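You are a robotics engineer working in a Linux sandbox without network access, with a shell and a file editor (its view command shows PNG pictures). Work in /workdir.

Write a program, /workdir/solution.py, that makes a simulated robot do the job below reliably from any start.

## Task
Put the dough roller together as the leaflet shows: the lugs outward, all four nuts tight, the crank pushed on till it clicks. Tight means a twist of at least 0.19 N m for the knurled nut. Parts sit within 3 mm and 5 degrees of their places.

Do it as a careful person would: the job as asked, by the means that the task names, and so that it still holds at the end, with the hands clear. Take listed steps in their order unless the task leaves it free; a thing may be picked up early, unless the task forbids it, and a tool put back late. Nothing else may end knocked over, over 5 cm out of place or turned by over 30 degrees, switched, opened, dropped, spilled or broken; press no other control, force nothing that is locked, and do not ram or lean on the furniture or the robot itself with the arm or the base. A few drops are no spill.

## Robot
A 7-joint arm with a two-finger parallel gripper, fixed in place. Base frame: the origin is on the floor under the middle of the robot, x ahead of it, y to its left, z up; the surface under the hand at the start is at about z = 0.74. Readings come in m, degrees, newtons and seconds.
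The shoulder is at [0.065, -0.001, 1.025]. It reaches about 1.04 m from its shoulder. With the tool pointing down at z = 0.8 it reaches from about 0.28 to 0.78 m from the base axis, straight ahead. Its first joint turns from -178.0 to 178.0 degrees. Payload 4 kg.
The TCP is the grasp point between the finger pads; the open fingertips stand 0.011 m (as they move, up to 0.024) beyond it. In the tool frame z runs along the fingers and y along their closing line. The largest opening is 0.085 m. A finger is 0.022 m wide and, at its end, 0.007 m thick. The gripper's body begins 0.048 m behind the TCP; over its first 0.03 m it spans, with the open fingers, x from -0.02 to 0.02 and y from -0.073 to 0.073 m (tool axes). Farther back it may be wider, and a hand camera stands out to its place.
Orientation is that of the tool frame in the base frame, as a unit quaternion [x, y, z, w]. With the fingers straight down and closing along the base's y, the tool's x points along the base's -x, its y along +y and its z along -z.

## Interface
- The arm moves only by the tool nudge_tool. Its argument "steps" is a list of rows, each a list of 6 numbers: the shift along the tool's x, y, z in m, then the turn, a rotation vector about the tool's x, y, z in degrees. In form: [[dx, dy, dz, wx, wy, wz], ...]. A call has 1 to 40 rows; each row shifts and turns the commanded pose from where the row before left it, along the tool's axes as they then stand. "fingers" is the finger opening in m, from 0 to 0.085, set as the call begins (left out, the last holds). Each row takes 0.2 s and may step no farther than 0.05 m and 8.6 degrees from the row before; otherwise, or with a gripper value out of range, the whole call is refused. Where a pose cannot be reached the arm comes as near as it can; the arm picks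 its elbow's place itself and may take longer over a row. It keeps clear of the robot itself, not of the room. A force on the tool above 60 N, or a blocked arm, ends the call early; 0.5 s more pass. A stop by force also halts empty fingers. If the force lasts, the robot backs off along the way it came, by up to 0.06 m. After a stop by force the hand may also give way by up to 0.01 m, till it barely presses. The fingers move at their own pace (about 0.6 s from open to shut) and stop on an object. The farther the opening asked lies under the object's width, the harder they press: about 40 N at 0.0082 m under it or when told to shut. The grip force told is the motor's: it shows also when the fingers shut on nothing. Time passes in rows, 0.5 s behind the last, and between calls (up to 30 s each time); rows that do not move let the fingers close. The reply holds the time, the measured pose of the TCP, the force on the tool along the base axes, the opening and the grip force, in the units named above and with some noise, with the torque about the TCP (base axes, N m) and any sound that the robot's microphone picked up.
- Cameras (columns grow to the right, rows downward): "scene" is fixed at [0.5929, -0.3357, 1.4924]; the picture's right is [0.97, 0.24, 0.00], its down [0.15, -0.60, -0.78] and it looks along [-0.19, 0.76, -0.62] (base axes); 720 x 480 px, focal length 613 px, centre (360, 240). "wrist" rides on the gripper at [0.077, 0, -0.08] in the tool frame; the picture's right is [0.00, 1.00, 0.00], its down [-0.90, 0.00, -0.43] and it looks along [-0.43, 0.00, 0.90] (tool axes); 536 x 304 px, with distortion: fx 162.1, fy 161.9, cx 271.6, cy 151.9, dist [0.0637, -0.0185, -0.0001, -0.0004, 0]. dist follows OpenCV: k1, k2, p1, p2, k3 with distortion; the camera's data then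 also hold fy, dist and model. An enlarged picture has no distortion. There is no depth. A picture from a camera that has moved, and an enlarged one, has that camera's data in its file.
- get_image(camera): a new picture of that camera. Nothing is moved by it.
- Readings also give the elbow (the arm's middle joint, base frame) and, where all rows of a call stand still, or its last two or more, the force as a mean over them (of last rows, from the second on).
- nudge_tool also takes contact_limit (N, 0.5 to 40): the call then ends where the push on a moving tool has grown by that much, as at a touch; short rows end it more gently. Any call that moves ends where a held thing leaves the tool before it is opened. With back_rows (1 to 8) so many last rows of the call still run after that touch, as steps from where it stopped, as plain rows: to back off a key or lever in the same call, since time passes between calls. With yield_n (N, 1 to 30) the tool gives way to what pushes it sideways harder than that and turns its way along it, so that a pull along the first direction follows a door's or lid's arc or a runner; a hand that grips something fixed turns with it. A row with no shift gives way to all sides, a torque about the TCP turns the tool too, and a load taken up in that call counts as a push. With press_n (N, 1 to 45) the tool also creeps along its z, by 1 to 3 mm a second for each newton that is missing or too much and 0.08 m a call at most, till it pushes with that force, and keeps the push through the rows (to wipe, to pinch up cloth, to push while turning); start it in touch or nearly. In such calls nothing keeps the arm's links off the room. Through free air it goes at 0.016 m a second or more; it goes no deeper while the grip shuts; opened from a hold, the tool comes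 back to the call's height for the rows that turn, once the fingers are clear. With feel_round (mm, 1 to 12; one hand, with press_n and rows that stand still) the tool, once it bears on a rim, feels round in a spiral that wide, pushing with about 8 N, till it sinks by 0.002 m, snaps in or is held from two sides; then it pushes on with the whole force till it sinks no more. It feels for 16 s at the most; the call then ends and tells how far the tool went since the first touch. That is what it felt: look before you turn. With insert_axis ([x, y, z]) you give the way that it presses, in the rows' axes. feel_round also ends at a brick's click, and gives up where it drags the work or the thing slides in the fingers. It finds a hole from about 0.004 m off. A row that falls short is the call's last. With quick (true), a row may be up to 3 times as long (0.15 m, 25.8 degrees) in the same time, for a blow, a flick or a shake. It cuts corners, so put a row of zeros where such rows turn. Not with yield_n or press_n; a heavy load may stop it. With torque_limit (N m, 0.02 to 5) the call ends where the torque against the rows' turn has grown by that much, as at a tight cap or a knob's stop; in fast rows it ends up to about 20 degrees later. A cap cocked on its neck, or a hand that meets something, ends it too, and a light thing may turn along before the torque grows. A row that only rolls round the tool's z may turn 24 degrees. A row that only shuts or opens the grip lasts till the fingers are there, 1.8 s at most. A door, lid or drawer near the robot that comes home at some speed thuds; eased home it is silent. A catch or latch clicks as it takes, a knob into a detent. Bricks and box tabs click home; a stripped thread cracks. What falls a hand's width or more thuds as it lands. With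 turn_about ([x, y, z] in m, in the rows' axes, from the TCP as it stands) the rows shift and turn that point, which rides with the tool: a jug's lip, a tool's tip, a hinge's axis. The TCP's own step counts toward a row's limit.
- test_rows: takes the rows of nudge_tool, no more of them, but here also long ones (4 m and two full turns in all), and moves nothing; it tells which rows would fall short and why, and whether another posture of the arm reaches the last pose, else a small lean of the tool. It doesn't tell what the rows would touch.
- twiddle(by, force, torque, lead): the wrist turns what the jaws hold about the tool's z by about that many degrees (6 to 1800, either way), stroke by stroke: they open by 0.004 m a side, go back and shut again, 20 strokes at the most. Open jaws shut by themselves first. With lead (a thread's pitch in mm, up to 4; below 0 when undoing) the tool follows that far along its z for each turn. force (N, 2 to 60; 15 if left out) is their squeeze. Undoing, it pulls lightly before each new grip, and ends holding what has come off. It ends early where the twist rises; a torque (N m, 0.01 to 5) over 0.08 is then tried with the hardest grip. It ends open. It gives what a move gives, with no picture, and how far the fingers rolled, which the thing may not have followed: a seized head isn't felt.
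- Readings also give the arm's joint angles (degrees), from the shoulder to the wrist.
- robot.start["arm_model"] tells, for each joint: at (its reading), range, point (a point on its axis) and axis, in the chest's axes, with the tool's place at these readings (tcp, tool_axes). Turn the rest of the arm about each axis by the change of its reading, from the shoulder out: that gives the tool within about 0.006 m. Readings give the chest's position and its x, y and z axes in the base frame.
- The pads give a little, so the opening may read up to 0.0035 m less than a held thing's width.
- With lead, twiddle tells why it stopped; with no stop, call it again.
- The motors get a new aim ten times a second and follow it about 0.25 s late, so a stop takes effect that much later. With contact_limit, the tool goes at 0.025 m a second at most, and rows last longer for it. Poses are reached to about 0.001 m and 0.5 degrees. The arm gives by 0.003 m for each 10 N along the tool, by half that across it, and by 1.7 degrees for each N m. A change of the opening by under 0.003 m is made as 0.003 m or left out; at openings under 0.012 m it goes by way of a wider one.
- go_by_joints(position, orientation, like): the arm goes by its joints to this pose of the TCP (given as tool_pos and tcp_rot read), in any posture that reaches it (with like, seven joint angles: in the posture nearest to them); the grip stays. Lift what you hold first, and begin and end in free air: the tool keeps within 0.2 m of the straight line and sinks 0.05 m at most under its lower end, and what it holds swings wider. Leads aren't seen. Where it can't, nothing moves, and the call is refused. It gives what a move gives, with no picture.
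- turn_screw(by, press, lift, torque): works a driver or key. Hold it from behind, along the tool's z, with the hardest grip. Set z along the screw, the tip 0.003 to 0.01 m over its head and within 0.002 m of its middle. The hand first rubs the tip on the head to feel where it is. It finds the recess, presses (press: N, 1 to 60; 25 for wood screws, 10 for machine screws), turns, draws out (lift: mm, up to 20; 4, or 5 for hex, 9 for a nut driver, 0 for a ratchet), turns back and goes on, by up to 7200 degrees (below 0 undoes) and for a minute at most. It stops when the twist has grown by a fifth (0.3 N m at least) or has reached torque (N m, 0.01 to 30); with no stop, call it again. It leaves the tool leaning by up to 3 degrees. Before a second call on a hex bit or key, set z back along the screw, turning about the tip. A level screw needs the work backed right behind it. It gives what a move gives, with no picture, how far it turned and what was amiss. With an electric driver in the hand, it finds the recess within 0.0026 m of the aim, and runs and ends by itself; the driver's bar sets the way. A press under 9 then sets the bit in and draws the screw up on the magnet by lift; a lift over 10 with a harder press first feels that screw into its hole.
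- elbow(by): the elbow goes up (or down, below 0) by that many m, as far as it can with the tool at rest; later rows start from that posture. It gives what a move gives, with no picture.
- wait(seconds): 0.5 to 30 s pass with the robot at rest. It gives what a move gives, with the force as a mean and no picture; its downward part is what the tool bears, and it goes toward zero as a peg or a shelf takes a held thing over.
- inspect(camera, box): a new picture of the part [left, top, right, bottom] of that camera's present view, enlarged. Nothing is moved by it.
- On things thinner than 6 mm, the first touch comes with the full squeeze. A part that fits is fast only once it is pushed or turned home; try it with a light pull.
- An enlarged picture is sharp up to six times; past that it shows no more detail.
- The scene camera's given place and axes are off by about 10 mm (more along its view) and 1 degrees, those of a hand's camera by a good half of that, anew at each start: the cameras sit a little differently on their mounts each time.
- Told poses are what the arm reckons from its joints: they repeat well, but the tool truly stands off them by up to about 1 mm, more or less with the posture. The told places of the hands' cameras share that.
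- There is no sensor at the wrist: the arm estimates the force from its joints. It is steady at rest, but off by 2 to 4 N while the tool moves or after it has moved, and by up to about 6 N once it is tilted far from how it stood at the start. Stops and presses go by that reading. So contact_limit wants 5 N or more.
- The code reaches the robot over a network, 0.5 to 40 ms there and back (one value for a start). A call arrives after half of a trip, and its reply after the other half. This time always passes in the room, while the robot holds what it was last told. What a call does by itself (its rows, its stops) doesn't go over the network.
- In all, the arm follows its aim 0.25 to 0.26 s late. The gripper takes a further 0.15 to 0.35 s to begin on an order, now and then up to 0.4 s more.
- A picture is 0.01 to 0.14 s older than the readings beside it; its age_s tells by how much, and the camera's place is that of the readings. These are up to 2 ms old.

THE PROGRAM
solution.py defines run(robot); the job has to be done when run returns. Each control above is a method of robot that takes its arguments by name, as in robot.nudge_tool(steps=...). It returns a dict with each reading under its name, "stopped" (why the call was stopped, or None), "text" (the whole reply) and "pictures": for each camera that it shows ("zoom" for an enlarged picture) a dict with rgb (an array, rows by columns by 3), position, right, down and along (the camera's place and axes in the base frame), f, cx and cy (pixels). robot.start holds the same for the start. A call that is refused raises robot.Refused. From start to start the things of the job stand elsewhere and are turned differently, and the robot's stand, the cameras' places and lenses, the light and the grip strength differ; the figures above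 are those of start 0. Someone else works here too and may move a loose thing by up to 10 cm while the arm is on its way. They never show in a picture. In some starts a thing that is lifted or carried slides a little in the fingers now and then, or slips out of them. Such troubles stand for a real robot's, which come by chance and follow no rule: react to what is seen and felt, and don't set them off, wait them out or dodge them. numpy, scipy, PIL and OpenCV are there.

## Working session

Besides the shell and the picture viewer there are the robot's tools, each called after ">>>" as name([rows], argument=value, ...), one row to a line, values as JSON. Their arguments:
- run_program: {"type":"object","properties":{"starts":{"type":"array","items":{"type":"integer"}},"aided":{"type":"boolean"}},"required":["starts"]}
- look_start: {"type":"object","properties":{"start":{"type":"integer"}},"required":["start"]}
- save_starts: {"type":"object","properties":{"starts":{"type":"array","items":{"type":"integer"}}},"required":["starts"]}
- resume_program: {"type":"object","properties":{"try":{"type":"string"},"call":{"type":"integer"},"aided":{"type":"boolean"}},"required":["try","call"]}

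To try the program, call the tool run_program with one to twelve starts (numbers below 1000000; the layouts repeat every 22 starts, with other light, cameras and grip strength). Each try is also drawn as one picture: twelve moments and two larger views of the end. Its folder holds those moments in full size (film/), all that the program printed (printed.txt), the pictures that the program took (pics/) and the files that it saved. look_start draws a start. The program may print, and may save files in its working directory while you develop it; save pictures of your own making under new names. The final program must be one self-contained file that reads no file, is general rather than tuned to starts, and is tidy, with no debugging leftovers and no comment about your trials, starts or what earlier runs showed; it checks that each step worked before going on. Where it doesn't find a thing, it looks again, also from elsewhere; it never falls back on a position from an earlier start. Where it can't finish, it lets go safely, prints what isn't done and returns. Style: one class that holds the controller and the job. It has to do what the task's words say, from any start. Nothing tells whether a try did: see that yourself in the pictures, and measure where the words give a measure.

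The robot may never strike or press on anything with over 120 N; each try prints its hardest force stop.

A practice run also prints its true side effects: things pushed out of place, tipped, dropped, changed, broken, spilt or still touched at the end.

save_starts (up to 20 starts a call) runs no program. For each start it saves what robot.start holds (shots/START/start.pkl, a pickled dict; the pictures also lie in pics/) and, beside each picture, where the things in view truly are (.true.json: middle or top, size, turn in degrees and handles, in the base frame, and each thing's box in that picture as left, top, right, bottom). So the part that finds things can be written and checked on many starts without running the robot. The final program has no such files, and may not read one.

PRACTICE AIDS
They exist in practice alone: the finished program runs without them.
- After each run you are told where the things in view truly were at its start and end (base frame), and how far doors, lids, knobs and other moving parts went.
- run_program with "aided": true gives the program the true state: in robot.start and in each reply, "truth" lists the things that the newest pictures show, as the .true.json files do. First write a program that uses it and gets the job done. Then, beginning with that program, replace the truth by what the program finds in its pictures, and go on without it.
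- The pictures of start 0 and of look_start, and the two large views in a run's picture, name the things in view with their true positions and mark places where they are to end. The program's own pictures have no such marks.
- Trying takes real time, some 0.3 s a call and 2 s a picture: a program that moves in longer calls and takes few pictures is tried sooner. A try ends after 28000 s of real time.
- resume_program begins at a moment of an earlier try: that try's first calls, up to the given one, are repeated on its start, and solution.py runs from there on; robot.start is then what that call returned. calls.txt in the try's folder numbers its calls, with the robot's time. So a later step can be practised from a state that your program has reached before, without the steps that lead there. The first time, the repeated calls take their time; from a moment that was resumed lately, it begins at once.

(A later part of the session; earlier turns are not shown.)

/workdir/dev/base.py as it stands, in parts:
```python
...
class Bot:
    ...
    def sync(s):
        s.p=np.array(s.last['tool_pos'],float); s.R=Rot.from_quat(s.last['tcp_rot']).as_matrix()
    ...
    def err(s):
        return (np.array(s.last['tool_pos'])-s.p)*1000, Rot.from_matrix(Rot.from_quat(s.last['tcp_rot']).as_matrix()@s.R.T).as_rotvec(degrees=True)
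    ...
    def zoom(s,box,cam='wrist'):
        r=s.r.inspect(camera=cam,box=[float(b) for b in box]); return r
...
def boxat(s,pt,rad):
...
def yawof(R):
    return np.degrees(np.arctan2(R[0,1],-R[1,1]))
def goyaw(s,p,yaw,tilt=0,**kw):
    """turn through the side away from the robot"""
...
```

```bash
cd /workdir && cat > dev/e2.py << 'EOF'
O=np.array([0.372,0.472,0.74]);X=np.array([.7071,-.7071,0]);Y=np.array([.7071,.7071,0]);Z=np.array([0,0,1.])
def F(x,y,z): return O+X*x+Y*y+Z*z
def run(robot):
    b=Bot(robot)
    def view(p,yaw,tilt,targets,scene=None):
        r=b.goyaw(p,yaw,tilt); 
        b.last=r=robot.wait(seconds=0.5)
        print(np.round(p,3),yaw,tilt,r['stopped'],r['joint angles'],np.round(b.err(),2).tolist())
        for t,rad in targets:
            b.zoom(b.boxat(t,rad))
        if scene: b.zoom(scene,'scene')
    b.goyaw(F(0,0,0.30),135)
    view(F(0.0,0,0.27),135,0,[(F(0,0,0.1),0.12),(F(-.097,0,0.16),0.05),(F(.097,0,0.16),0.05)])
    view(F(-0.06,0,0.24),135,0,[(F(-.097,0,0.16),0.045),(F(.097,0,0.12),0.08)])
    view(F(0.0,-0.05,0.26),45,0,[(F(0,0,0.1),0.12),(F(-.097,0,0.16),0.05),(F(.097,0,0.16),0.05)])
    view(F(0.0,0,0.27),-45,0,[(F(0,0,0.1),0.12),(F(-.097,0,0.16),0.05),(F(.097,0,0.16),0.05)])
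    view(F(0.03,0,0.24),-45,0,[(F(.097,0,0.16),0.045),(F(-.097,0,0.12),0.08)],scene=[290,60,440,210])
    view(F(0.14,0,0.24),-45,0,[(F(.097,0,0.16),0.045)])
    view(F(0.17,0,0.18),-45,30,[(F(.097,0,0.14),0.06),(F(.097,0,0.05),0.06)],scene=[360,110,530,290])
    view(F(0.17,0,0.24),-45,0,[])
    view(F(0.12,-0.07,0.20),-100,15,[(F(.097,0,0.14),0.06),(F(.097,0,0.05),0.06)])
    view(F(0.12,-0.07,0.26),-100,0,[])
    # parts
    for name,c,yaws in (('bush',[0.557,0.205,0.75],(-82,8,98)),('spacer',[0.369,0.274,0.763],(-120,-30,60)),('press',[0.622,0.45,0.75],(-107,-17,73)),('nut',[0.232,0.379,0.748],(-30,)),('bridge',[0.035,0.529,0.746],(143,53)),('crank',[0.693,0.392,0.752],(-45,45,135))):
        c=np.array(c)
        b.goyaw([b.p[0],b.p[1],1.0],yawof(b.R))
        for i,y in enumerate(yaws):
            d=np.array([np.cos(np.radians(y)),np.sin(np.radians(y)),0])
            off=-0.04 if i==1 or len(yaws)==1 else 0.02
            if name=='crank': off=-0.06 if i==1 else 0
            p=c+d*off+Z*(0.075 if name!='crank' else 0.1)
            if name in('press','crank','nut','spacer'): b.goyaw([p[0],p[1],1.0],y)
            if i==0: b.goyaw([p[0],p[1],1.0],y)
            view(p,y,0,[(c,0.033 if name not in('crank','bridge') else 0.06)])
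            if name in('press','crank','nut','spacer'): b.goyaw([p[0],p[1],1.0],y)
    b.goyaw([0.16,0.62,1.0],135)
    c=np.array([0.165,0.67,0.774])
    view(c+Z*0.15-Y*0.03,135,0,[(c,0.12),(c-X*0.08-Y*0.045,0.04),(c-X*0.08+Y*0.045,0.04),(c+X*0.09-Y*0.045,0.05),(c+X*0.09+Y*0.045,0.05)])
    view(c+Z*0.15-Y*0.07,45,0,[(c,0.12),(c-X*0.08-Y*0.045,0.04),(c-X*0.08+Y*0.045,0.04),(c+X*0.09-Y*0.045,0.05),(c+X*0.09+Y*0.045,0.05)])
EOF
cat dev/base.py dev/e2.py > solution.py
```

```text
(no output)
```

>>> run_program(starts=[0], aided=true)

```text
start 0: the program ran to its end; ended at 145 s after 133 calls; force stops 2, the hardest at 71 N; side effects: none; picture: runs/004_start0/film.png
truly, at the start (base frame, m): brass bush middle [0.563, 0.406, 0.75], turned 95.0 degrees; brass bush middle [0.557, 0.205, 0.75], turned 8.0 degrees; spacer block middle [0.369, 0.274, 0.763], turned -120.0 degrees; spacer block middle [0.744, 0.236, 0.763], turned -78.0 degrees; pressure block middle [0.545, 0.551, 0.75], turned -15.0 degrees; pressure block middle [0.622, 0.45, 0.75], turned 163.0 degrees; driving roller middle [0.141, 0.631, 0.774], turned -135.0 degrees; idle roller middle [0.192, 0.708, 0.774], turned -135.0 degrees; bearing bridge middle [0.035, 0.529, 0.746], turned -127.0 degrees; bearing bridge middle [0.26, 0.752, 0.746], turned -173.0 degrees; knurled nut middle [0.232, 0.379, 0.748], turned 83.0 degrees; knurled nut middle [0.149, 0.52, 0.748], turned 146.0 degrees; knurled nut middle [0.316, 0.332, 0.748], turned 157.0 degrees; knurled nut middle [0.208, 0.481, 0.748], turned 118.0 degrees; crank middle [0.693, 0.392, 0.752], turned 45.0 degrees; roller cradle middle [0.159, 0.675, 0.758], turned -45.0 degrees
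truly, at the end (base frame, m): brass bush middle [0.563, 0.406, 0.75], turned 95.0 degrees; brass bush middle [0.557, 0.205, 0.75], turned 8.0 degrees; spacer block middle [0.369, 0.274, 0.763], turned -120.0 degrees; spacer block middle [0.744, 0.236, 0.763], turned -78.0 degrees; pressure block middle [0.545, 0.551, 0.75], turned -15.0 degrees; pressure block middle [0.622, 0.45, 0.75], turned 163.0 degrees; driving roller middle [0.121, 0.594, 0.774], turned 53.0 degrees; idle roller middle [0.163, 0.677, 0.774], turned 53.0 degrees; bearing bridge middle [0.035, 0.529, 0.746], turned -127.0 degrees; bearing bridge middle [0.26, 0.752, 0.746], turned -173.0 degrees; knurled nut middle [0.232, 0.379, 0.748], turned 83.0 degrees; knurled nut middle [0.149, 0.52, 0.748], turned 146.0 degrees; knurled nut middle [0.316, 0.332, 0.748], turned 157.0 degrees; knurled nut middle [0.208, 0.481, 0.748], turned 118.0 degrees; crank middle [0.693, 0.392, 0.752], turned 45.0 degrees; roller cradle middle [0.137, 0.639, 0.758], turned -37.0 degrees
] -45 30 None [41.8, 50.3, 38.2, 67.7, -52.6, 92.1, -46.2] [[0.39, 0.11, -0.1], [0.12, 0.19, 0.17]]
[0.492 0.352 0.98 ] -45 0 None [64.1, 43.1, 52.8, 68.2, -33.5, 83.5, -61.0] [[0.39, 0.11, 0.0], [0.26, 0.02, -0.03]]
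[0.407 0.338 0.94 ] -100 15 None [80.1, 33.8, 65.2, 102.7, -50.1, 63.1, -96.8] [[0.55, 0.45, 0.0], [-0.06, 0.09, 0.02]]
[0.407 0.338 1.   ] -100 0 None [82.3, 38.2, 69.2, 83.1, -35.8, 82.8, -113.2] [[0.15, 0.45, 0.3], [0.32, -0.03, -0.23]]
[0.56  0.185 0.825] -82 0 None [49.1, 52.7, 53.6, 86.7, -45.2, 64.0, -67.8] [[0.82, 0.51, -0.1], [-0.16, -0.01, 0.19]]
[0.517 0.199 0.825] 8 0 None [42.8, 42.4, 31.5, 94.0, -26.8, 51.3, 7.1] [[0.51, 0.37, 0.4], [0.0, 0.0, 0.02]]
[0.554 0.225 0.825] 98 0 None [29.1, 44.4, 8.2, 83.3, -7.1, 52.9, 79.0] [[0.88, -0.11, 0.0], [-0.16, -0.01, -0.13]]
[0.359 0.257 0.838] -120 0 None [76.1, 36.4, 52.1, 114.7, -38.9, 48.1, -121.6] [[0.7, -0.28, 0.2], [0.0, 0.0, 0.1]]
[0.334 0.294 0.838] -30 0 None [70.4, 31.8, 33.4, 112.8, -25.4, 42.8, -51.8] [[0.54, -0.2, 0.0], [0.0, 0.0, 0.09]]
[0.379 0.291 0.838] 60 0 None [56.1, 32.6, 20.1, 106.9, -15.7, 43.2, 32.5] [[0.0, -0.22, 0.5], [0.0, 0.0, -0.1]]
[0.616 0.431 0.825] -107 0 None [52.0, 67.8, 49.5, 42.7, -45.2, 82.1, -115.2] [[-18.15, -11.47, -0.7], [0.11, -0.35, 12.54]]
[0.584 0.462 0.825] -17 0 None [55.3, 63.7, 40.8, 49.2, -37.0, 76.5, -29.3] [[-24.45, -19.39, -0.7], [0.16, -0.49, 12.53]]
[0.628 0.469 0.825] 73 0 None [54.2, 67.5, 46.8, 42.0, -43.0, 81.1, 12.5] [[-49.75, -19.13, -1.3], [0.74, -0.61, -35.8]]
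[0.197 0.399 0.823] -30 0 None [98.7, 67.4, 59.0, 53.5, -53.1, 80.3, -120.6] [[-8.46, 246.6, -4.3], [0.87, -0.35, -36.08]]
[0.019 0.541 0.821] 143 0 None [95.0, 69.5, 53.4, 42.2, -48.9, 82.3, -103.1] [[160.27, 135.96, -4.1], [-1.17, -1.28, 176.13]]
[0.011 0.497 0.821] 53 0 None [91.5, 80.8, 90.3, 24.5, -86.1, 97.2, -175.1] [[177.37, 211.85, -4.3], [1.39, 1.24, -161.38]]
[0.693 0.392 0.852] -45 0 None [96.2, 82.3, 92.8, 32.1, -86.9, 94.2, -174.1] [[-513.6, 320.3, -48.5], [4.19, -0.95, -65.43]]
[0.651 0.35  0.852] 45 0 None [97.6, 83.6, 81.7, 26.7, -79.0, 83.2, -91.7] [[-515.67, 408.23, -87.4], [9.23, 1.46, -65.32]]
[0.693 0.392 0.852] 135 0 None [96.3, 82.6, 80.7, 34.9, -78.7, 82.2, 7.5] [[-501.9, 345.1, -86.9], [9.04, 1.24, -65.54]]
[0.144 0.649 0.924] 135 0 None [82.9, 74.7, 81.6, 1.8, -78.9, 95.9, -11.4] [[42.81, 102.51, -24.6], [9.77, 1.73, -65.62]]
[0.116 0.621 0.924] 45 0 None [85.2, 75.1, 97.3, 2.1, -94.2, 95.7, -65.0] [[48.6, 137.1, -25.9], [9.86, -1.43, -27.27]]
```

View /workdir/runs/004_start0/film.png

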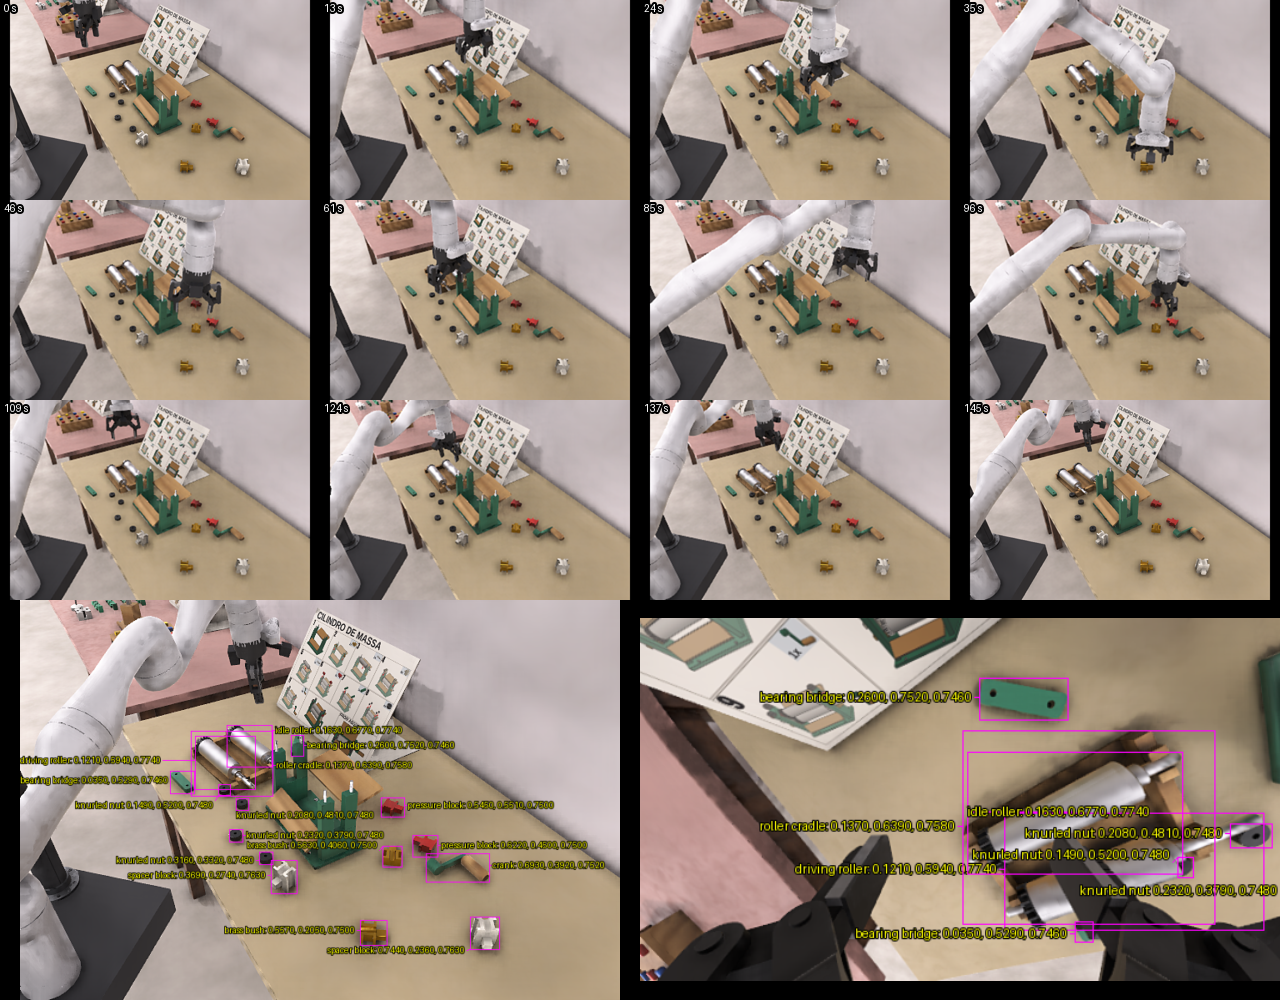

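```bash
cd /workdir; head -8 runs/004_start0/printed.txt; ls runs/004_start0/pics | grep png | tr '\n' ' '; cat > dev/mont.py << 'EOF'
import sys,glob,os,numpy as np
from PIL import Image,ImageDraw
def mont(files,out,cols=3,scale=1.0,size=(536,306)):
    w,h=int(size[0]*scale),int(size[1]*scale)
    rows=(len(files)+cols-1)//cols
    M=Image.new('RGB',(w*cols,h*rows))
    for i,f in enumerate(files):
        im=Image.open(f).convert('RGB'); im.thumbnail((w,h),Image.LANCZOS) if im.width>=w or im.height>h else None
        if im.width<w and im.height<h-3: im=im.resize((w,int(im.height*w/im.width)),Image.LANCZOS)
        ImageDraw.Draw(im).text((2,2),os.path.basename(f)[:-4],fill=(255,255,0))
        M.paste(im,((i%cols)*w,(i//cols)*h))
    M.save(out)
if __name__=='__main__':
    run,a,b=sys.argv[1],int(sys.argv[2]),int(sys.argv[3])
    cols=int(sys.argv[4]) if len(sys.argv)>4 else 3
    sc=float(sys.argv[5]) if len(sys.argv)>5 else 1
    d=glob.glob(f'/workdir/runs/{run}*')[0]
    fs=[f for f in sorted(glob.glob(d+'/pics/*.png'),key=lambda f:int(os.path.basename(f).split('_')[0])) if a<=int(os.path.basename(f).split('_')[0])<=b]
    mont(fs,'/workdir/dev/m.png',cols,sc); print(len(fs))
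EOF
python3 dev/mont.py 004 1 30
```

```text
[0.372 0.472 1.01 ] 135 0 None [61.9, 37.2, 11.4, 60.5, -6.9, 83.1, 83.3] [[-0.3, -0.4, 0.0], [-0.17, 0.19, 0.23]]
[0.33  0.514 0.98 ] 135 0 None [68.0, 40.2, 12.3, 60.6, -8.1, 80.1, 78.0] [[-0.27, -0.53, 0.0], [-0.11, 0.04, 0.08]]
[0.337 0.437 1.   ] 45 0 None [77.2, 32.5, 34.5, 75.1, -18.2, 77.8, 2.1] [[-0.04, 0.16, -0.3], [0.11, 0.04, 0.18]]
[0.372 0.472 1.01 ] -45 0 None [80.3, 43.4, 54.0, 61.7, -33.7, 89.2, -79.7] [[0.4, -0.1, 0.4], [0.06, -0.15, 0.23]]
[0.393 0.451 0.98 ] -45 0 None [78.5, 43.8, 53.2, 67.2, -33.8, 84.0, -75.4] [[0.19, 0.31, 0.3], [0.06, -0.15, 0.23]]
[0.471 0.373 0.98 ] -45 0 None [67.9, 43.1, 53.6, 68.9, -33.6, 83.3, -63.6] [[-0.09, -0.31, -0.2], [0.06, -0.15, 0.23]]
[0.492 0.352 0.92 ] -45 30 None [41.8, 50.3, 38.2, 67.7, -52.6, 92.1, -46.2] [[0.39, 0.11, -0.1], [0.12, 0.19, 0.17]]
[0.492 0.352 0.98 ] -45 0 None [64.1, 43.1, 52.8, 68.2, -33.5, 83.5, -61.0] [[0.39, 0.11, 0.0], [0.26, 0.02, -0.03]]
000_scene.png 000_wrist.png 004_zoom.png 005_zoom.png 006_zoom.png 010_zoom.png 011_zoom.png 014_zoom.png 015_zoom.png 016_zoom.png 020_zoom.png 021_zoom.png 022_zoom.png 025_zoom.png 026_zoom.png 027_zoom.png 031_zoom.png 034_zoom.png 035_zoom.png 036_zoom.png 042_zoom.png 043_zoom.png 052_zoom.png 056_zoom.png 059_zoom.png 067_zoom.png 073_zoom.png 079_zoom.png 087_zoom.png 094_zoom.png 100_zoom.png 108_zoom.png 115_zoom.png 119_zoom.png 125_zoom.png 131_zoom.png 137_zoom.png 143_zoom.png 144_zoom.png 145_zoom.png 146_zoom.png 147_zoom.png 151_zoom.png 152_zoom.png 153_zoom.png 154_zoom.png 155_zoom.png 14
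```

View /workdir/dev/m.png

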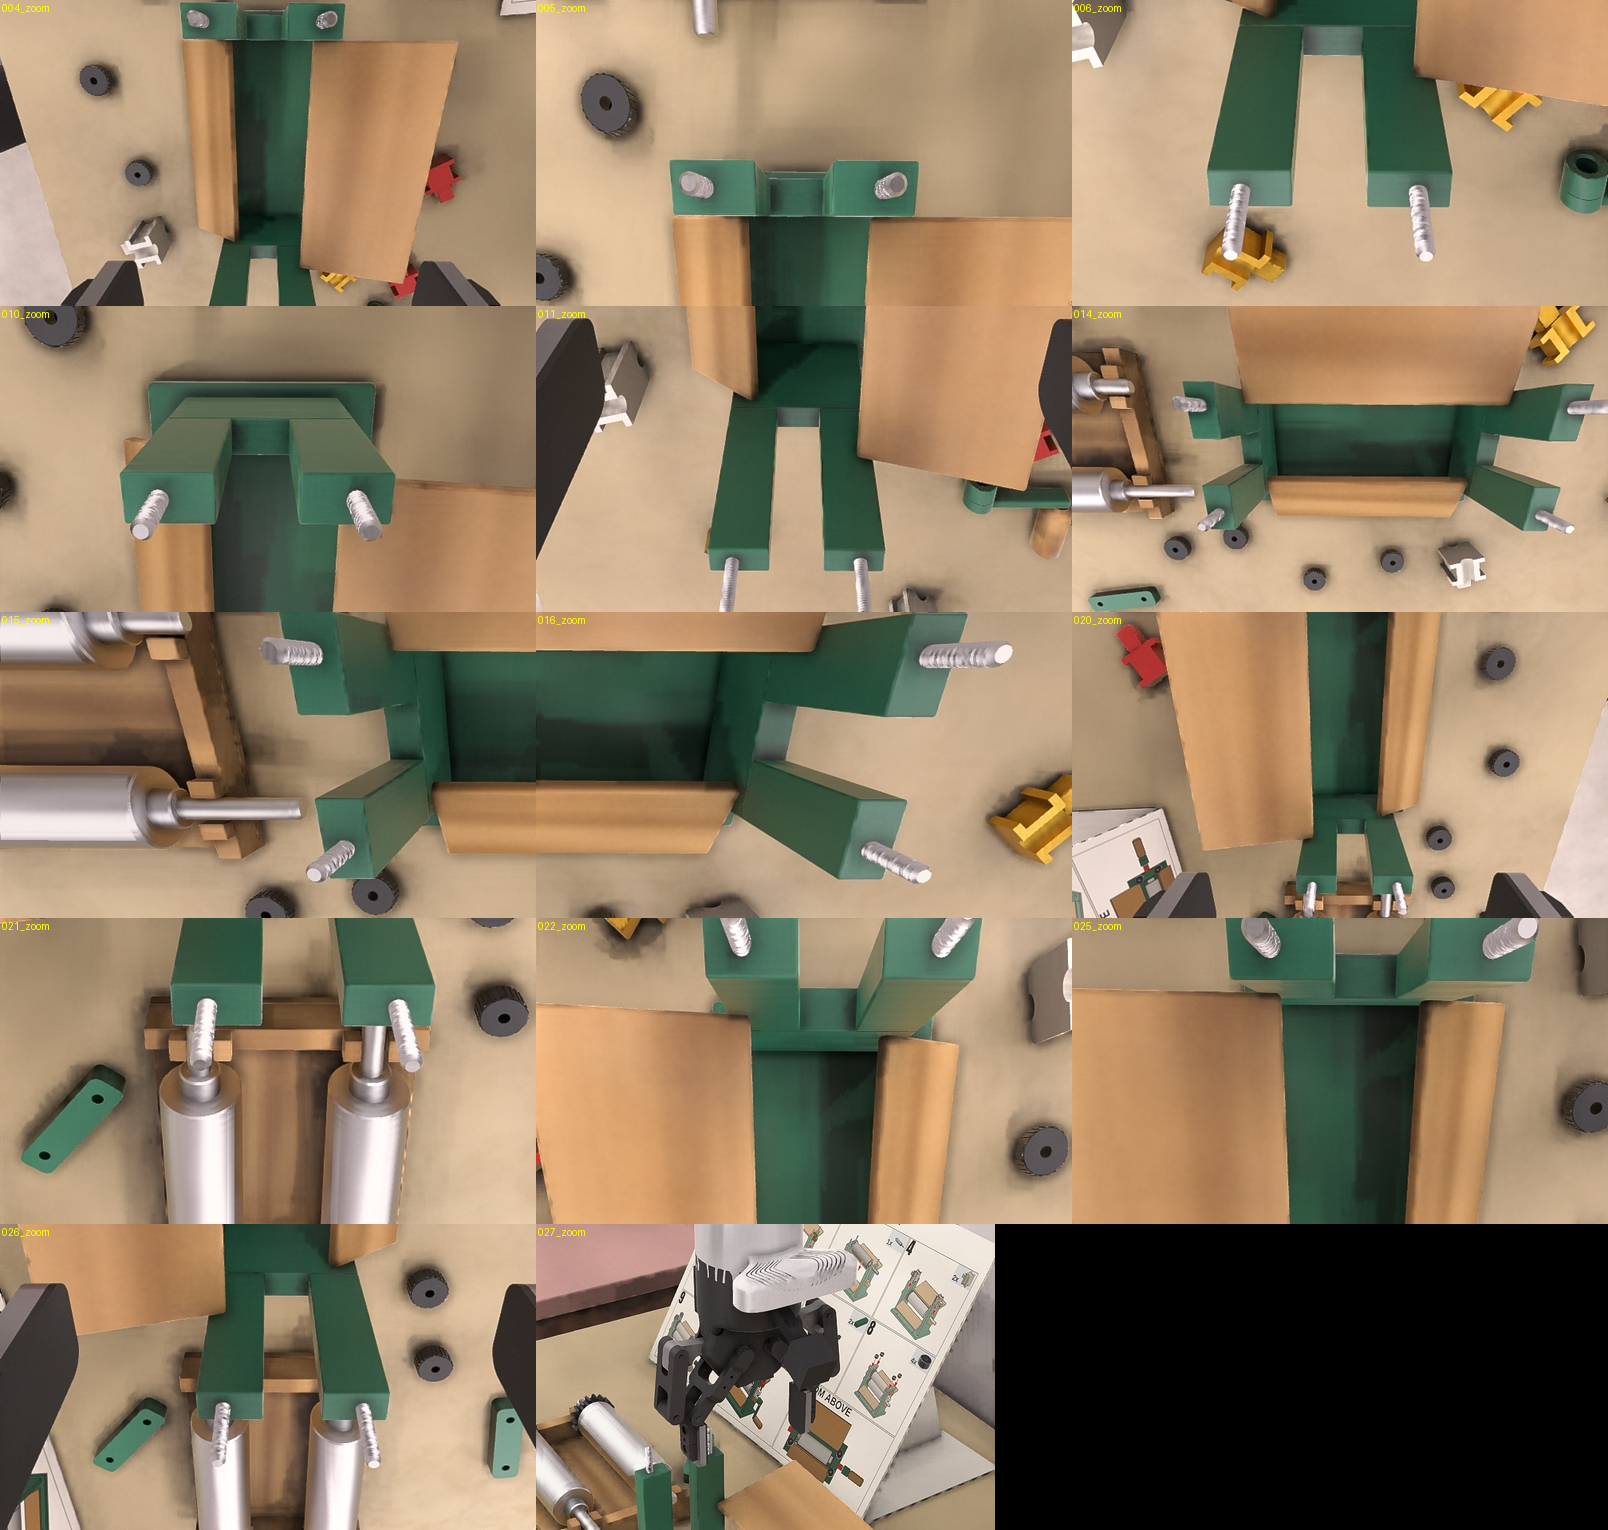

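```bash
cd /workdir && python3 dev/mont.py 004 31 100
```

```text
15
```

View /workdir/dev/m.png

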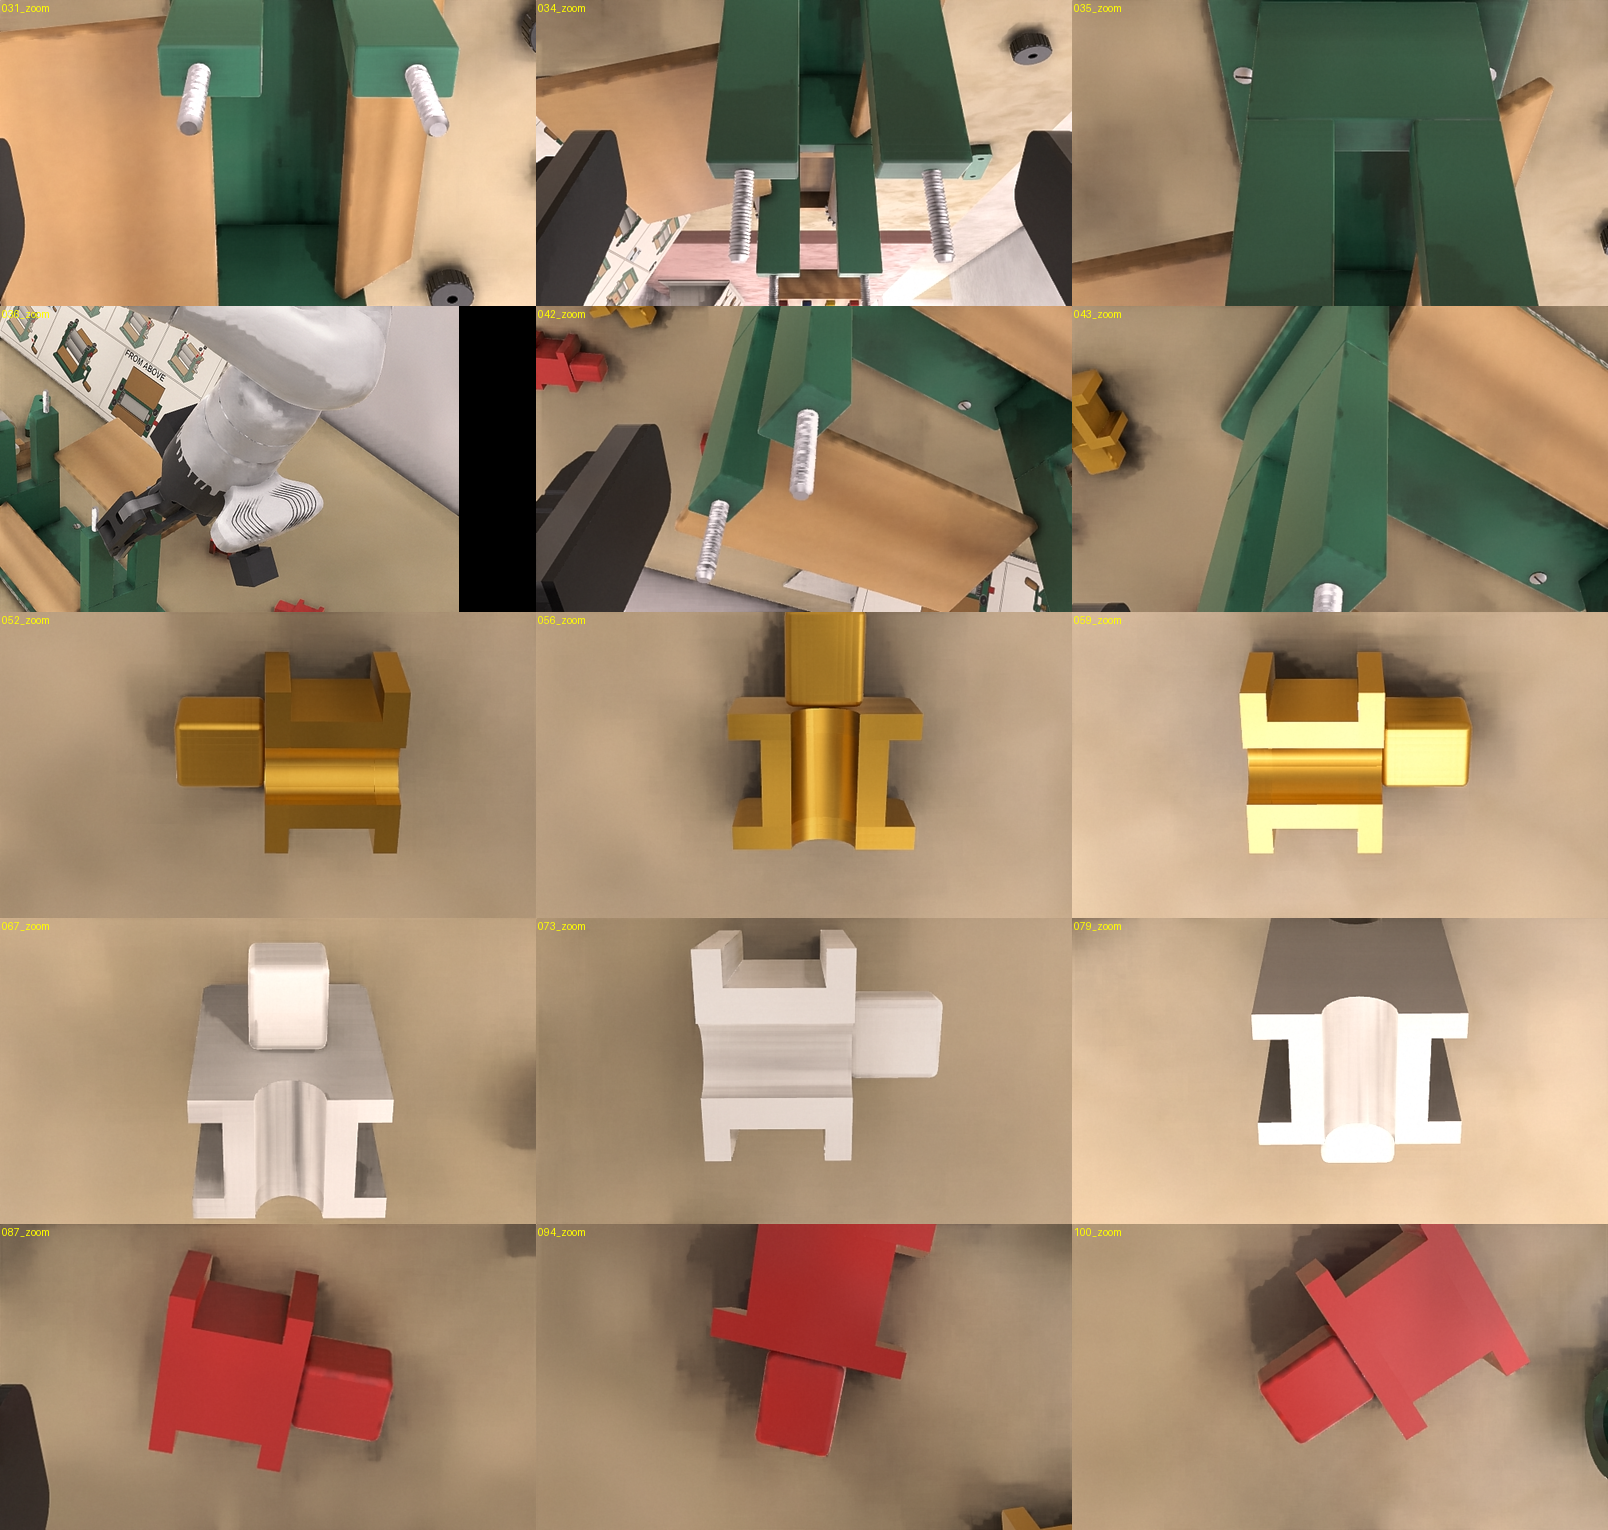

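```bash
cd /workdir
cat > dev/e3.py << 'EOF'
def run(robot):
    b=Bot(robot)
    T={}
    for t in robot.start['truth']: T.setdefault(t['name'],[]).append(t)
    Z=np.array([0,0,1.])
    def mv(p,yaw,tilt=0):
        b.sync(); r=b.goyaw(p,yaw,tilt)
        e=b.err()
        if r['stopped'] or np.linalg.norm(e[0])>5: print('BAD',r['text']); raise SystemExit
    def view(p,yaw,tilt,targets,scene=None):
        mv(p,yaw,tilt)
        b.last=r=robot.elbow(by=0.3)
        b.last=r=robot.wait(seconds=0.5)
        print(np.round(p,3),yaw,tilt,r['stopped'],r['joint angles'],np.round(b.err(),2).tolist())
        for t,rad in targets:
            b.zoom(b.boxat(t,rad))
        if scene: b.zoom(scene,'scene')
    def d(y): return np.array([np.cos(np.radians(y)),np.sin(np.radians(y)),0])
    c=np.array([0.5,0.37,0.774]); X=d(-105);Y=d(-15)
    mv([0.45,0.33,1.0],75)
    ts=[(c,0.12),(c-X*0.08-Y*0.045,0.035),(c-X*0.08+Y*0.045,0.035),(c+X*0.105-Y*0.045,0.045),(c+X*0.09+Y*0.045,0.035)]
    view(c+Z*0.12-X*0.0,75,0,ts)
    view(c+Z*0.12-Y*0.05,-15,0,ts)
    view(c+Z*0.10+X*0.09-Y*0.045,-105,0,[(c+X*0.13-Y*0.045,0.025),(c+X*0.1+Y*0.045,0.025)])
    view(c+Z*0.07-X*0.10-Y*0.045,75,15,[(c-X*0.08-Y*0.045,0.035),(c-X*0.08+Y*0.045,0.035)])
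    mv([0.45,0.33,1.0],75)
    c=np.array([0.32,0.35,0.748])
    mv(c+Z*0.25,75)
    view(c+Z*0.05,75,0,[(c,0.02)]); view(c+Z*0.05-d(-30)*0.06,-30,0,[(c,0.02)])
    mv(c+Z*0.25,-30)
    c=np.array([0.34,0.06,0.746]); mv(c+Z*0.25,-82)
    view(c+Z*0.06,-82,0,[(c,0.035)]); view(c+Z*0.06-d(8)*0.06,8,0,[(c,0.045)]);view(c+Z*0.06-d(98)*0.05,98,0,[(c,0.035)])
    mv(c+Z*0.25,26)
    c=np.array([0.524,-0.148,0.752]); mv(c+Z*0.25,26)
    view(c+Z*0.10-d(26)*0.05,26,0,[(c,0.06)]);view(c+Z*0.10-d(116)*0.03,116,0,[(c,0.06)]);view(c+Z*0.10-d(-64)*0.04,-64,0,[(c,0.06)])
    h=c-d(26)*0.033+d(116)*0.03
    view(h+Z*0.06+d(116)*0.0,116,15,[(h,0.025)])
    mv(c+Z*0.15,26)
    p=np.array([0.6,-0.22,0.9])
    sc=robot.start['pictures']['scene']
    def sbox(q,rad):
        q=q-sc['position']; z=q@sc['along']; u=sc['cx']+sc['f']*(q@sc['right'])/z; v=sc['cy']+sc['f']*(q@sc['down'])/z; h=sc['f']*rad/z
        return [u-1.5*h,v-h,u+1.5*h,v+h]
    p=np.array([0.45,-0.25,0.92])
    for yaw in (-38,52):
        for op in (0.085,0.046,0.015):
            mv(p,yaw); b.last=robot.nudge_tool(steps=[[0]*6]*5,fingers=op); print(op,b.last['opening'],b.last['tool_pos'],b.last['tcp_rot'])
            b.zoom(sbox(p+Z*0.07,0.11),'scene')
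            if yaw==-38: b.zoom([0,0,536,304])
    for dx in (0.0002,0.0002,0.0002,0.0005,-0.0002,-0.0002,-0.0005,0.001,-0.001,0.003,-0.003):
        p0=np.array(b.last['tool_pos']); b.last=robot.nudge_tool(steps=[[dx,0,0,0,0,0]]); p1=np.array(b.last['tool_pos']); b.last=robot.wait(seconds=0.5)
        print(dx,np.round(b.R.T@(p1-p0)*1000,2),np.round(b.R.T@(np.array(b.last['tool_pos'])-p0)*1000,2),b.last['wrist_force'])
EOF
cat dev/base.py dev/e3.py > solution.py
```

```text
(no output)
```

>>> run_program(starts=[2], aided=true)

```text
start 2: the program ran to its end; ended at 88 s after 66 calls; force stops 0; side effects: none; picture: runs/005_start2/film.png
truly, at the start (base frame, m): brass bush middle [0.674, -0.06, 0.75], turned 159.0 degrees; brass bush middle [0.309, -0.001, 0.75], turned 79.0 degrees; spacer block middle [0.404, -0.119, 0.763], turned 178.0 degrees; spacer block middle [0.821, -0.118, 0.763], turned -106.0 degrees; pressure block middle [0.487, -0.306, 0.75], turned -26.0 degrees; pressure block middle [0.372, -0.229, 0.75], turned -109.0 degrees; driving roller middle [0.453, 0.366, 0.774], turned 165.0 degrees; idle roller middle [0.545, 0.36, 0.774], turned 165.0 degrees; bearing bridge middle [0.548, 0.18, 0.746], turned -128.0 degrees; bearing bridge middle [0.34, 0.062, 0.746], turned -82.0 degrees; knurled nut middle [0.358, 0.121, 0.748], turned 7.0 degrees; knurled nut middle [0.319, 0.352, 0.748], turned 37.0 degrees; knurled nut middle [0.267, -0.173, 0.748], turned 169.0 degrees; knurled nut middle [0.323, 0.193, 0.748], turned 87.0 degrees; crank middle [0.524, -0.148, 0.752], turned 26.0 degrees; roller cradle middle [0.5, 0.372, 0.758], turned -105.0 degrees
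truly, at the end (base frame, m): brass bush middle [0.674, -0.06, 0.75], turned 159.0 degrees; brass bush middle [0.309, -0.001, 0.75], turned 79.0 degrees; spacer block middle [0.404, -0.119, 0.763], turned 178.0 degrees; spacer block middle [0.821, -0.118, 0.763], turned -106.0 degrees; pressure block middle [0.487, -0.306, 0.75], turned -26.0 degrees; pressure block middle [0.372, -0.229, 0.75], turned -109.0 degrees; driving roller middle [0.453, 0.366, 0.774], turned 165.0 degrees; idle roller middle [0.545, 0.36, 0.774], turned 165.0 degrees; bearing bridge middle [0.548, 0.18, 0.746], turned -128.0 degrees; bearing bridge middle [0.34, 0.062, 0.746], turned -82.0 degrees; knurled nut middle [0.358, 0.121, 0.748], turned 7.0 degrees; knurled nut middle [0.267, -0.173, 0.748], turned 169.0 degrees; knurled nut middle [0.323, 0.193, 0.748], turned 87.0 degrees; crank middle [0.524, -0.148, 0.752], turned 26.0 degrees
[0.5   0.37  0.894] 75 0 None [49.1, 43.6, 17.5, 71.4, -12.8, 66.8, 43.9] [[0.2, -0.1, 0.1], [-0.18, -0.14, 0.05]]
[0.452 0.383 0.894] -15 0 None [57.0, 40.5, 22.9, 78.9, -16.3, 63.5, -46.8] [[0.6, -0.34, -0.3], [0.18, -0.37, 0.07]]
[0.433 0.295 0.874] -105 0 None [49.2, 33.2, 16.8, 95.8, -11.5, 52.7, -132.9] [[-0.54, -0.11, 0.8], [0.0, 0.0, 0.14]]
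[0.482 0.478 0.844] 75 15 None [48.5, 71.9, -16.9, 21.9, 21.0, 101.3, 20.3] [[0.48, 0.16, -0.1], [0.1, 0.26, -0.37]]
[0.32  0.35  0.798] 75 0 None [44.4, 37.7, -13.1, 106.9, 13.4, 36.9, 9.5] [[-0.3, -0.2, 0.2], [-0.16, 0.02, 0.14]]
[0.268 0.38  0.798] -30 0 None [71.9, 36.9, 16.0, 108.2, -16.4, 37.0, -75.9] [[0.46, 0.3, 0.3], [0.2, 0.3, -0.13]]
[0.34  0.06  0.806] -82 0 None [25.4, 24.6, 17.2, 135.0, -18.6, 22.3, -74.4] [[0.8, 0.3, -0.3], [-0.08, -0.09, -0.13]]
[0.281 0.052 0.806] 8 0 None [7.5, 20.7, -6.8, 144.6, 9.8, 15.2, -15.7] [[0.12, -0.55, 0.1], [-0.24, 0.1, -0.32]]
[0.347 0.01  0.806] 98 0 None [2.6, 24.3, 1.3, 134.4, -2.0, 21.4, 98.7] [[0.54, -0.09, 0.0], [0.16, 0.01, 0.28]]
[ 0.479 -0.17   0.852] 26 0 None [-17.8, 32.5, 6.4, 101.6, -4.7, 46.4, 52.1] [[-0.76, 0.62, 0.0], [-0.05, 0.22, -0.35]]
[ 0.537 -0.175  0.852] 116 0 None [-24.1, 38.6, -5.7, 89.4, 4.1, 52.2, 133.2] [[-0.05, -0.64, -0.1], [0.35, -0.09, 0.09]]
[ 0.506 -0.112  0.852] -64 0 None [-6.8, 33.5, 11.1, 99.9, -8.2, 47.4, -42.4] [[0.73, -0.75, -0.5], [-0.13, 0.22, -0.11]]
BAD clock: 87.7
tool_pos: [0.5613, -0.1175, 0.849]
tcp_rot: [0.994, 0.107, 0.0, 0.009]
wrist_force: [1.9, -0.8, 1.5]
torque: [0.19, 0.17, -0.12]
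opening: 0.0851
grip_force: 0.1
joint angles: [-17.9, 39.6, -8.5, 88.6, 8.1, 52.1, 18.8]
elbow: [0.3121, -0.088, 1.35]
joints allow a turn about the tool's z of: [250.0, -190.0]
chest position: [-0.0003, 0.0, 1.0247]
chest axes: [[1.0, -0.0001, 0.0001], [0.0001, 1.0, -0.0001], [-0.0001, 0.0001, 1.0]]
stops so far: 1
stopped in row 14: the arm was blocked (hand on something outside); the commanded pose is now the measured one
```

```bash
cd /workdir && python3 dev/mont.py 005 1 32
```

```text
14
```

View /workdir/dev/m.png

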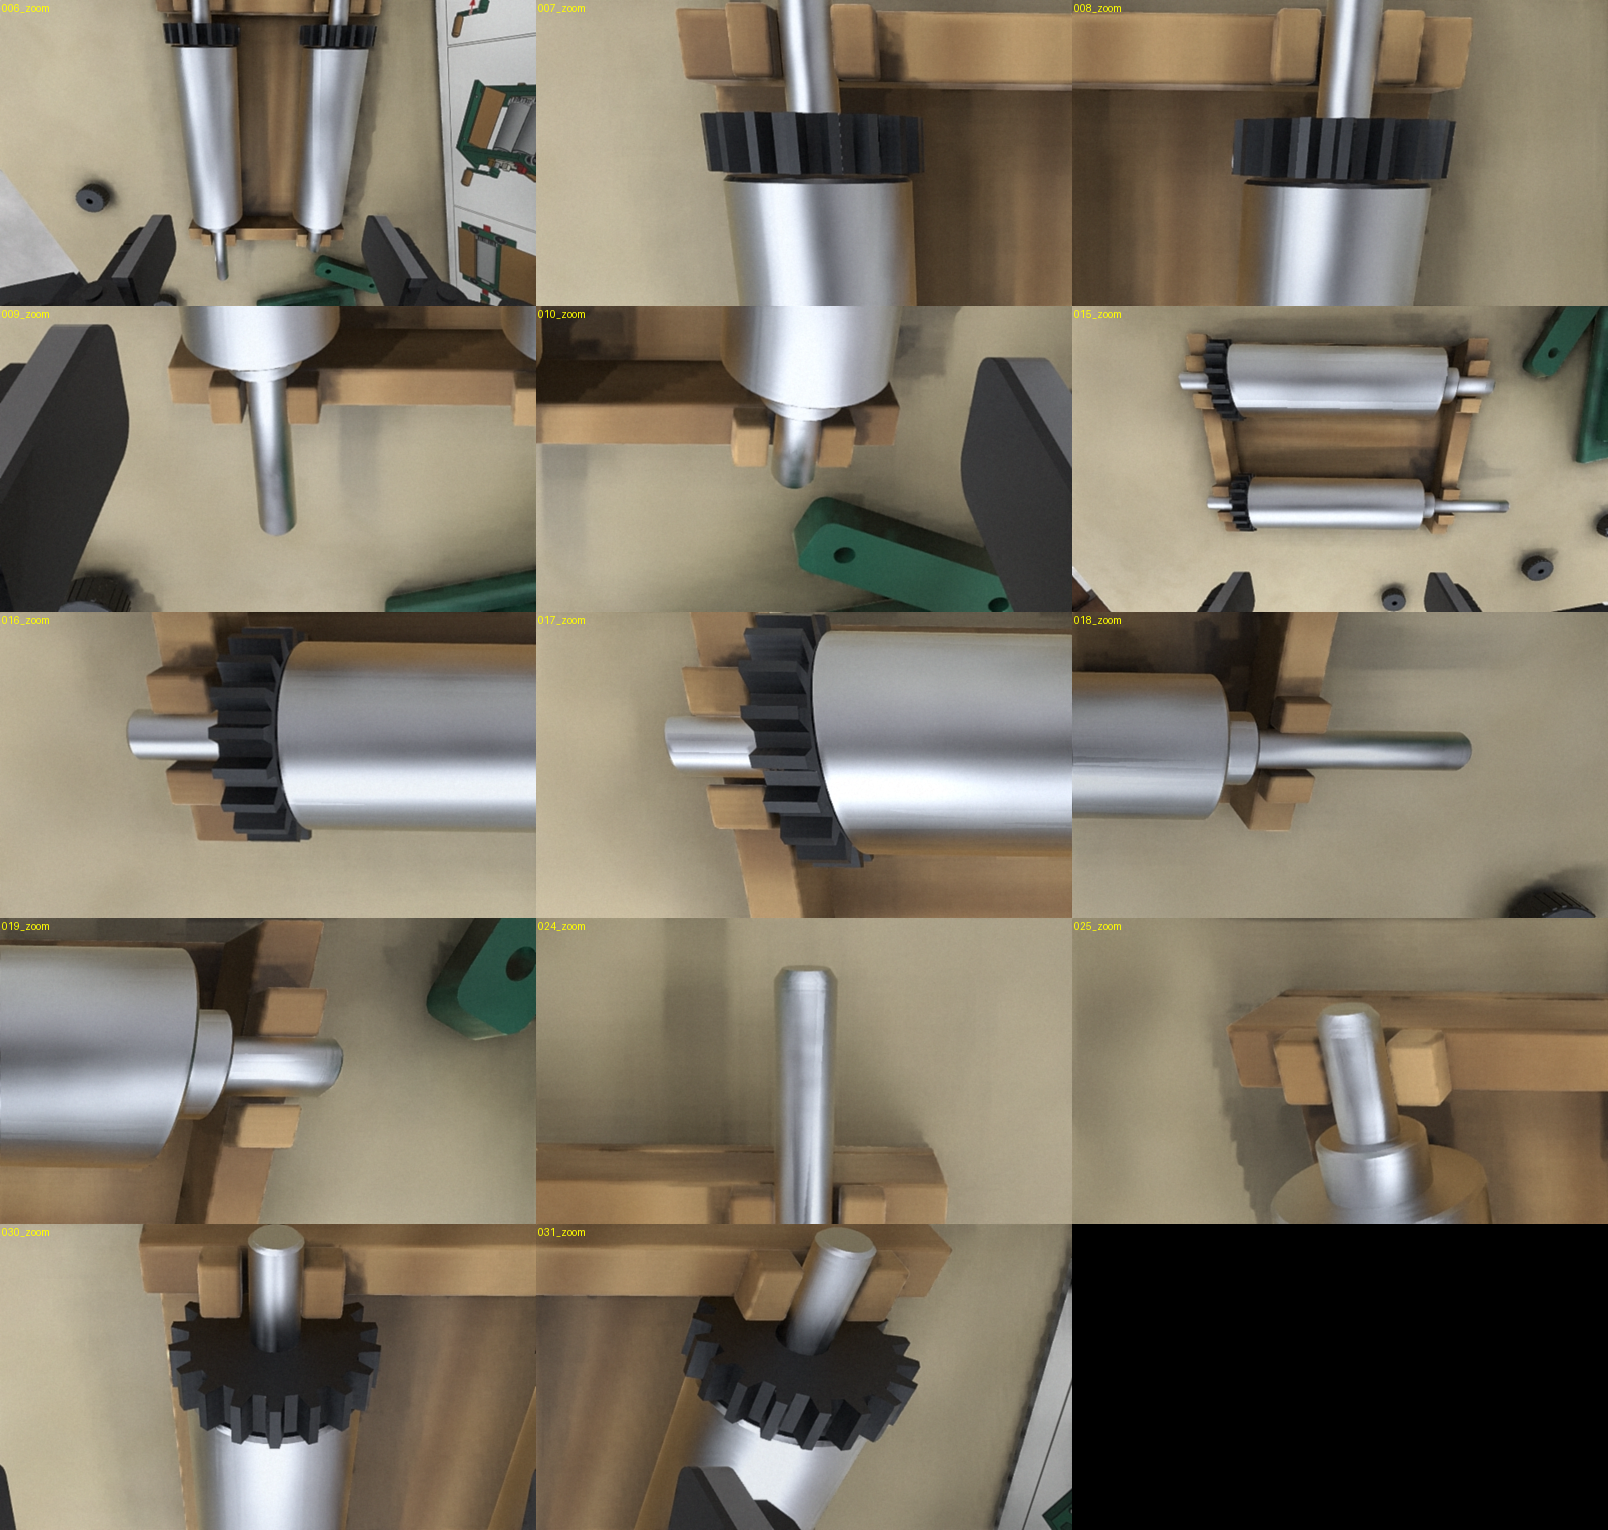

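```bash
cd /workdir && python3 dev/mont.py 005 33 100
```

```text
8
```

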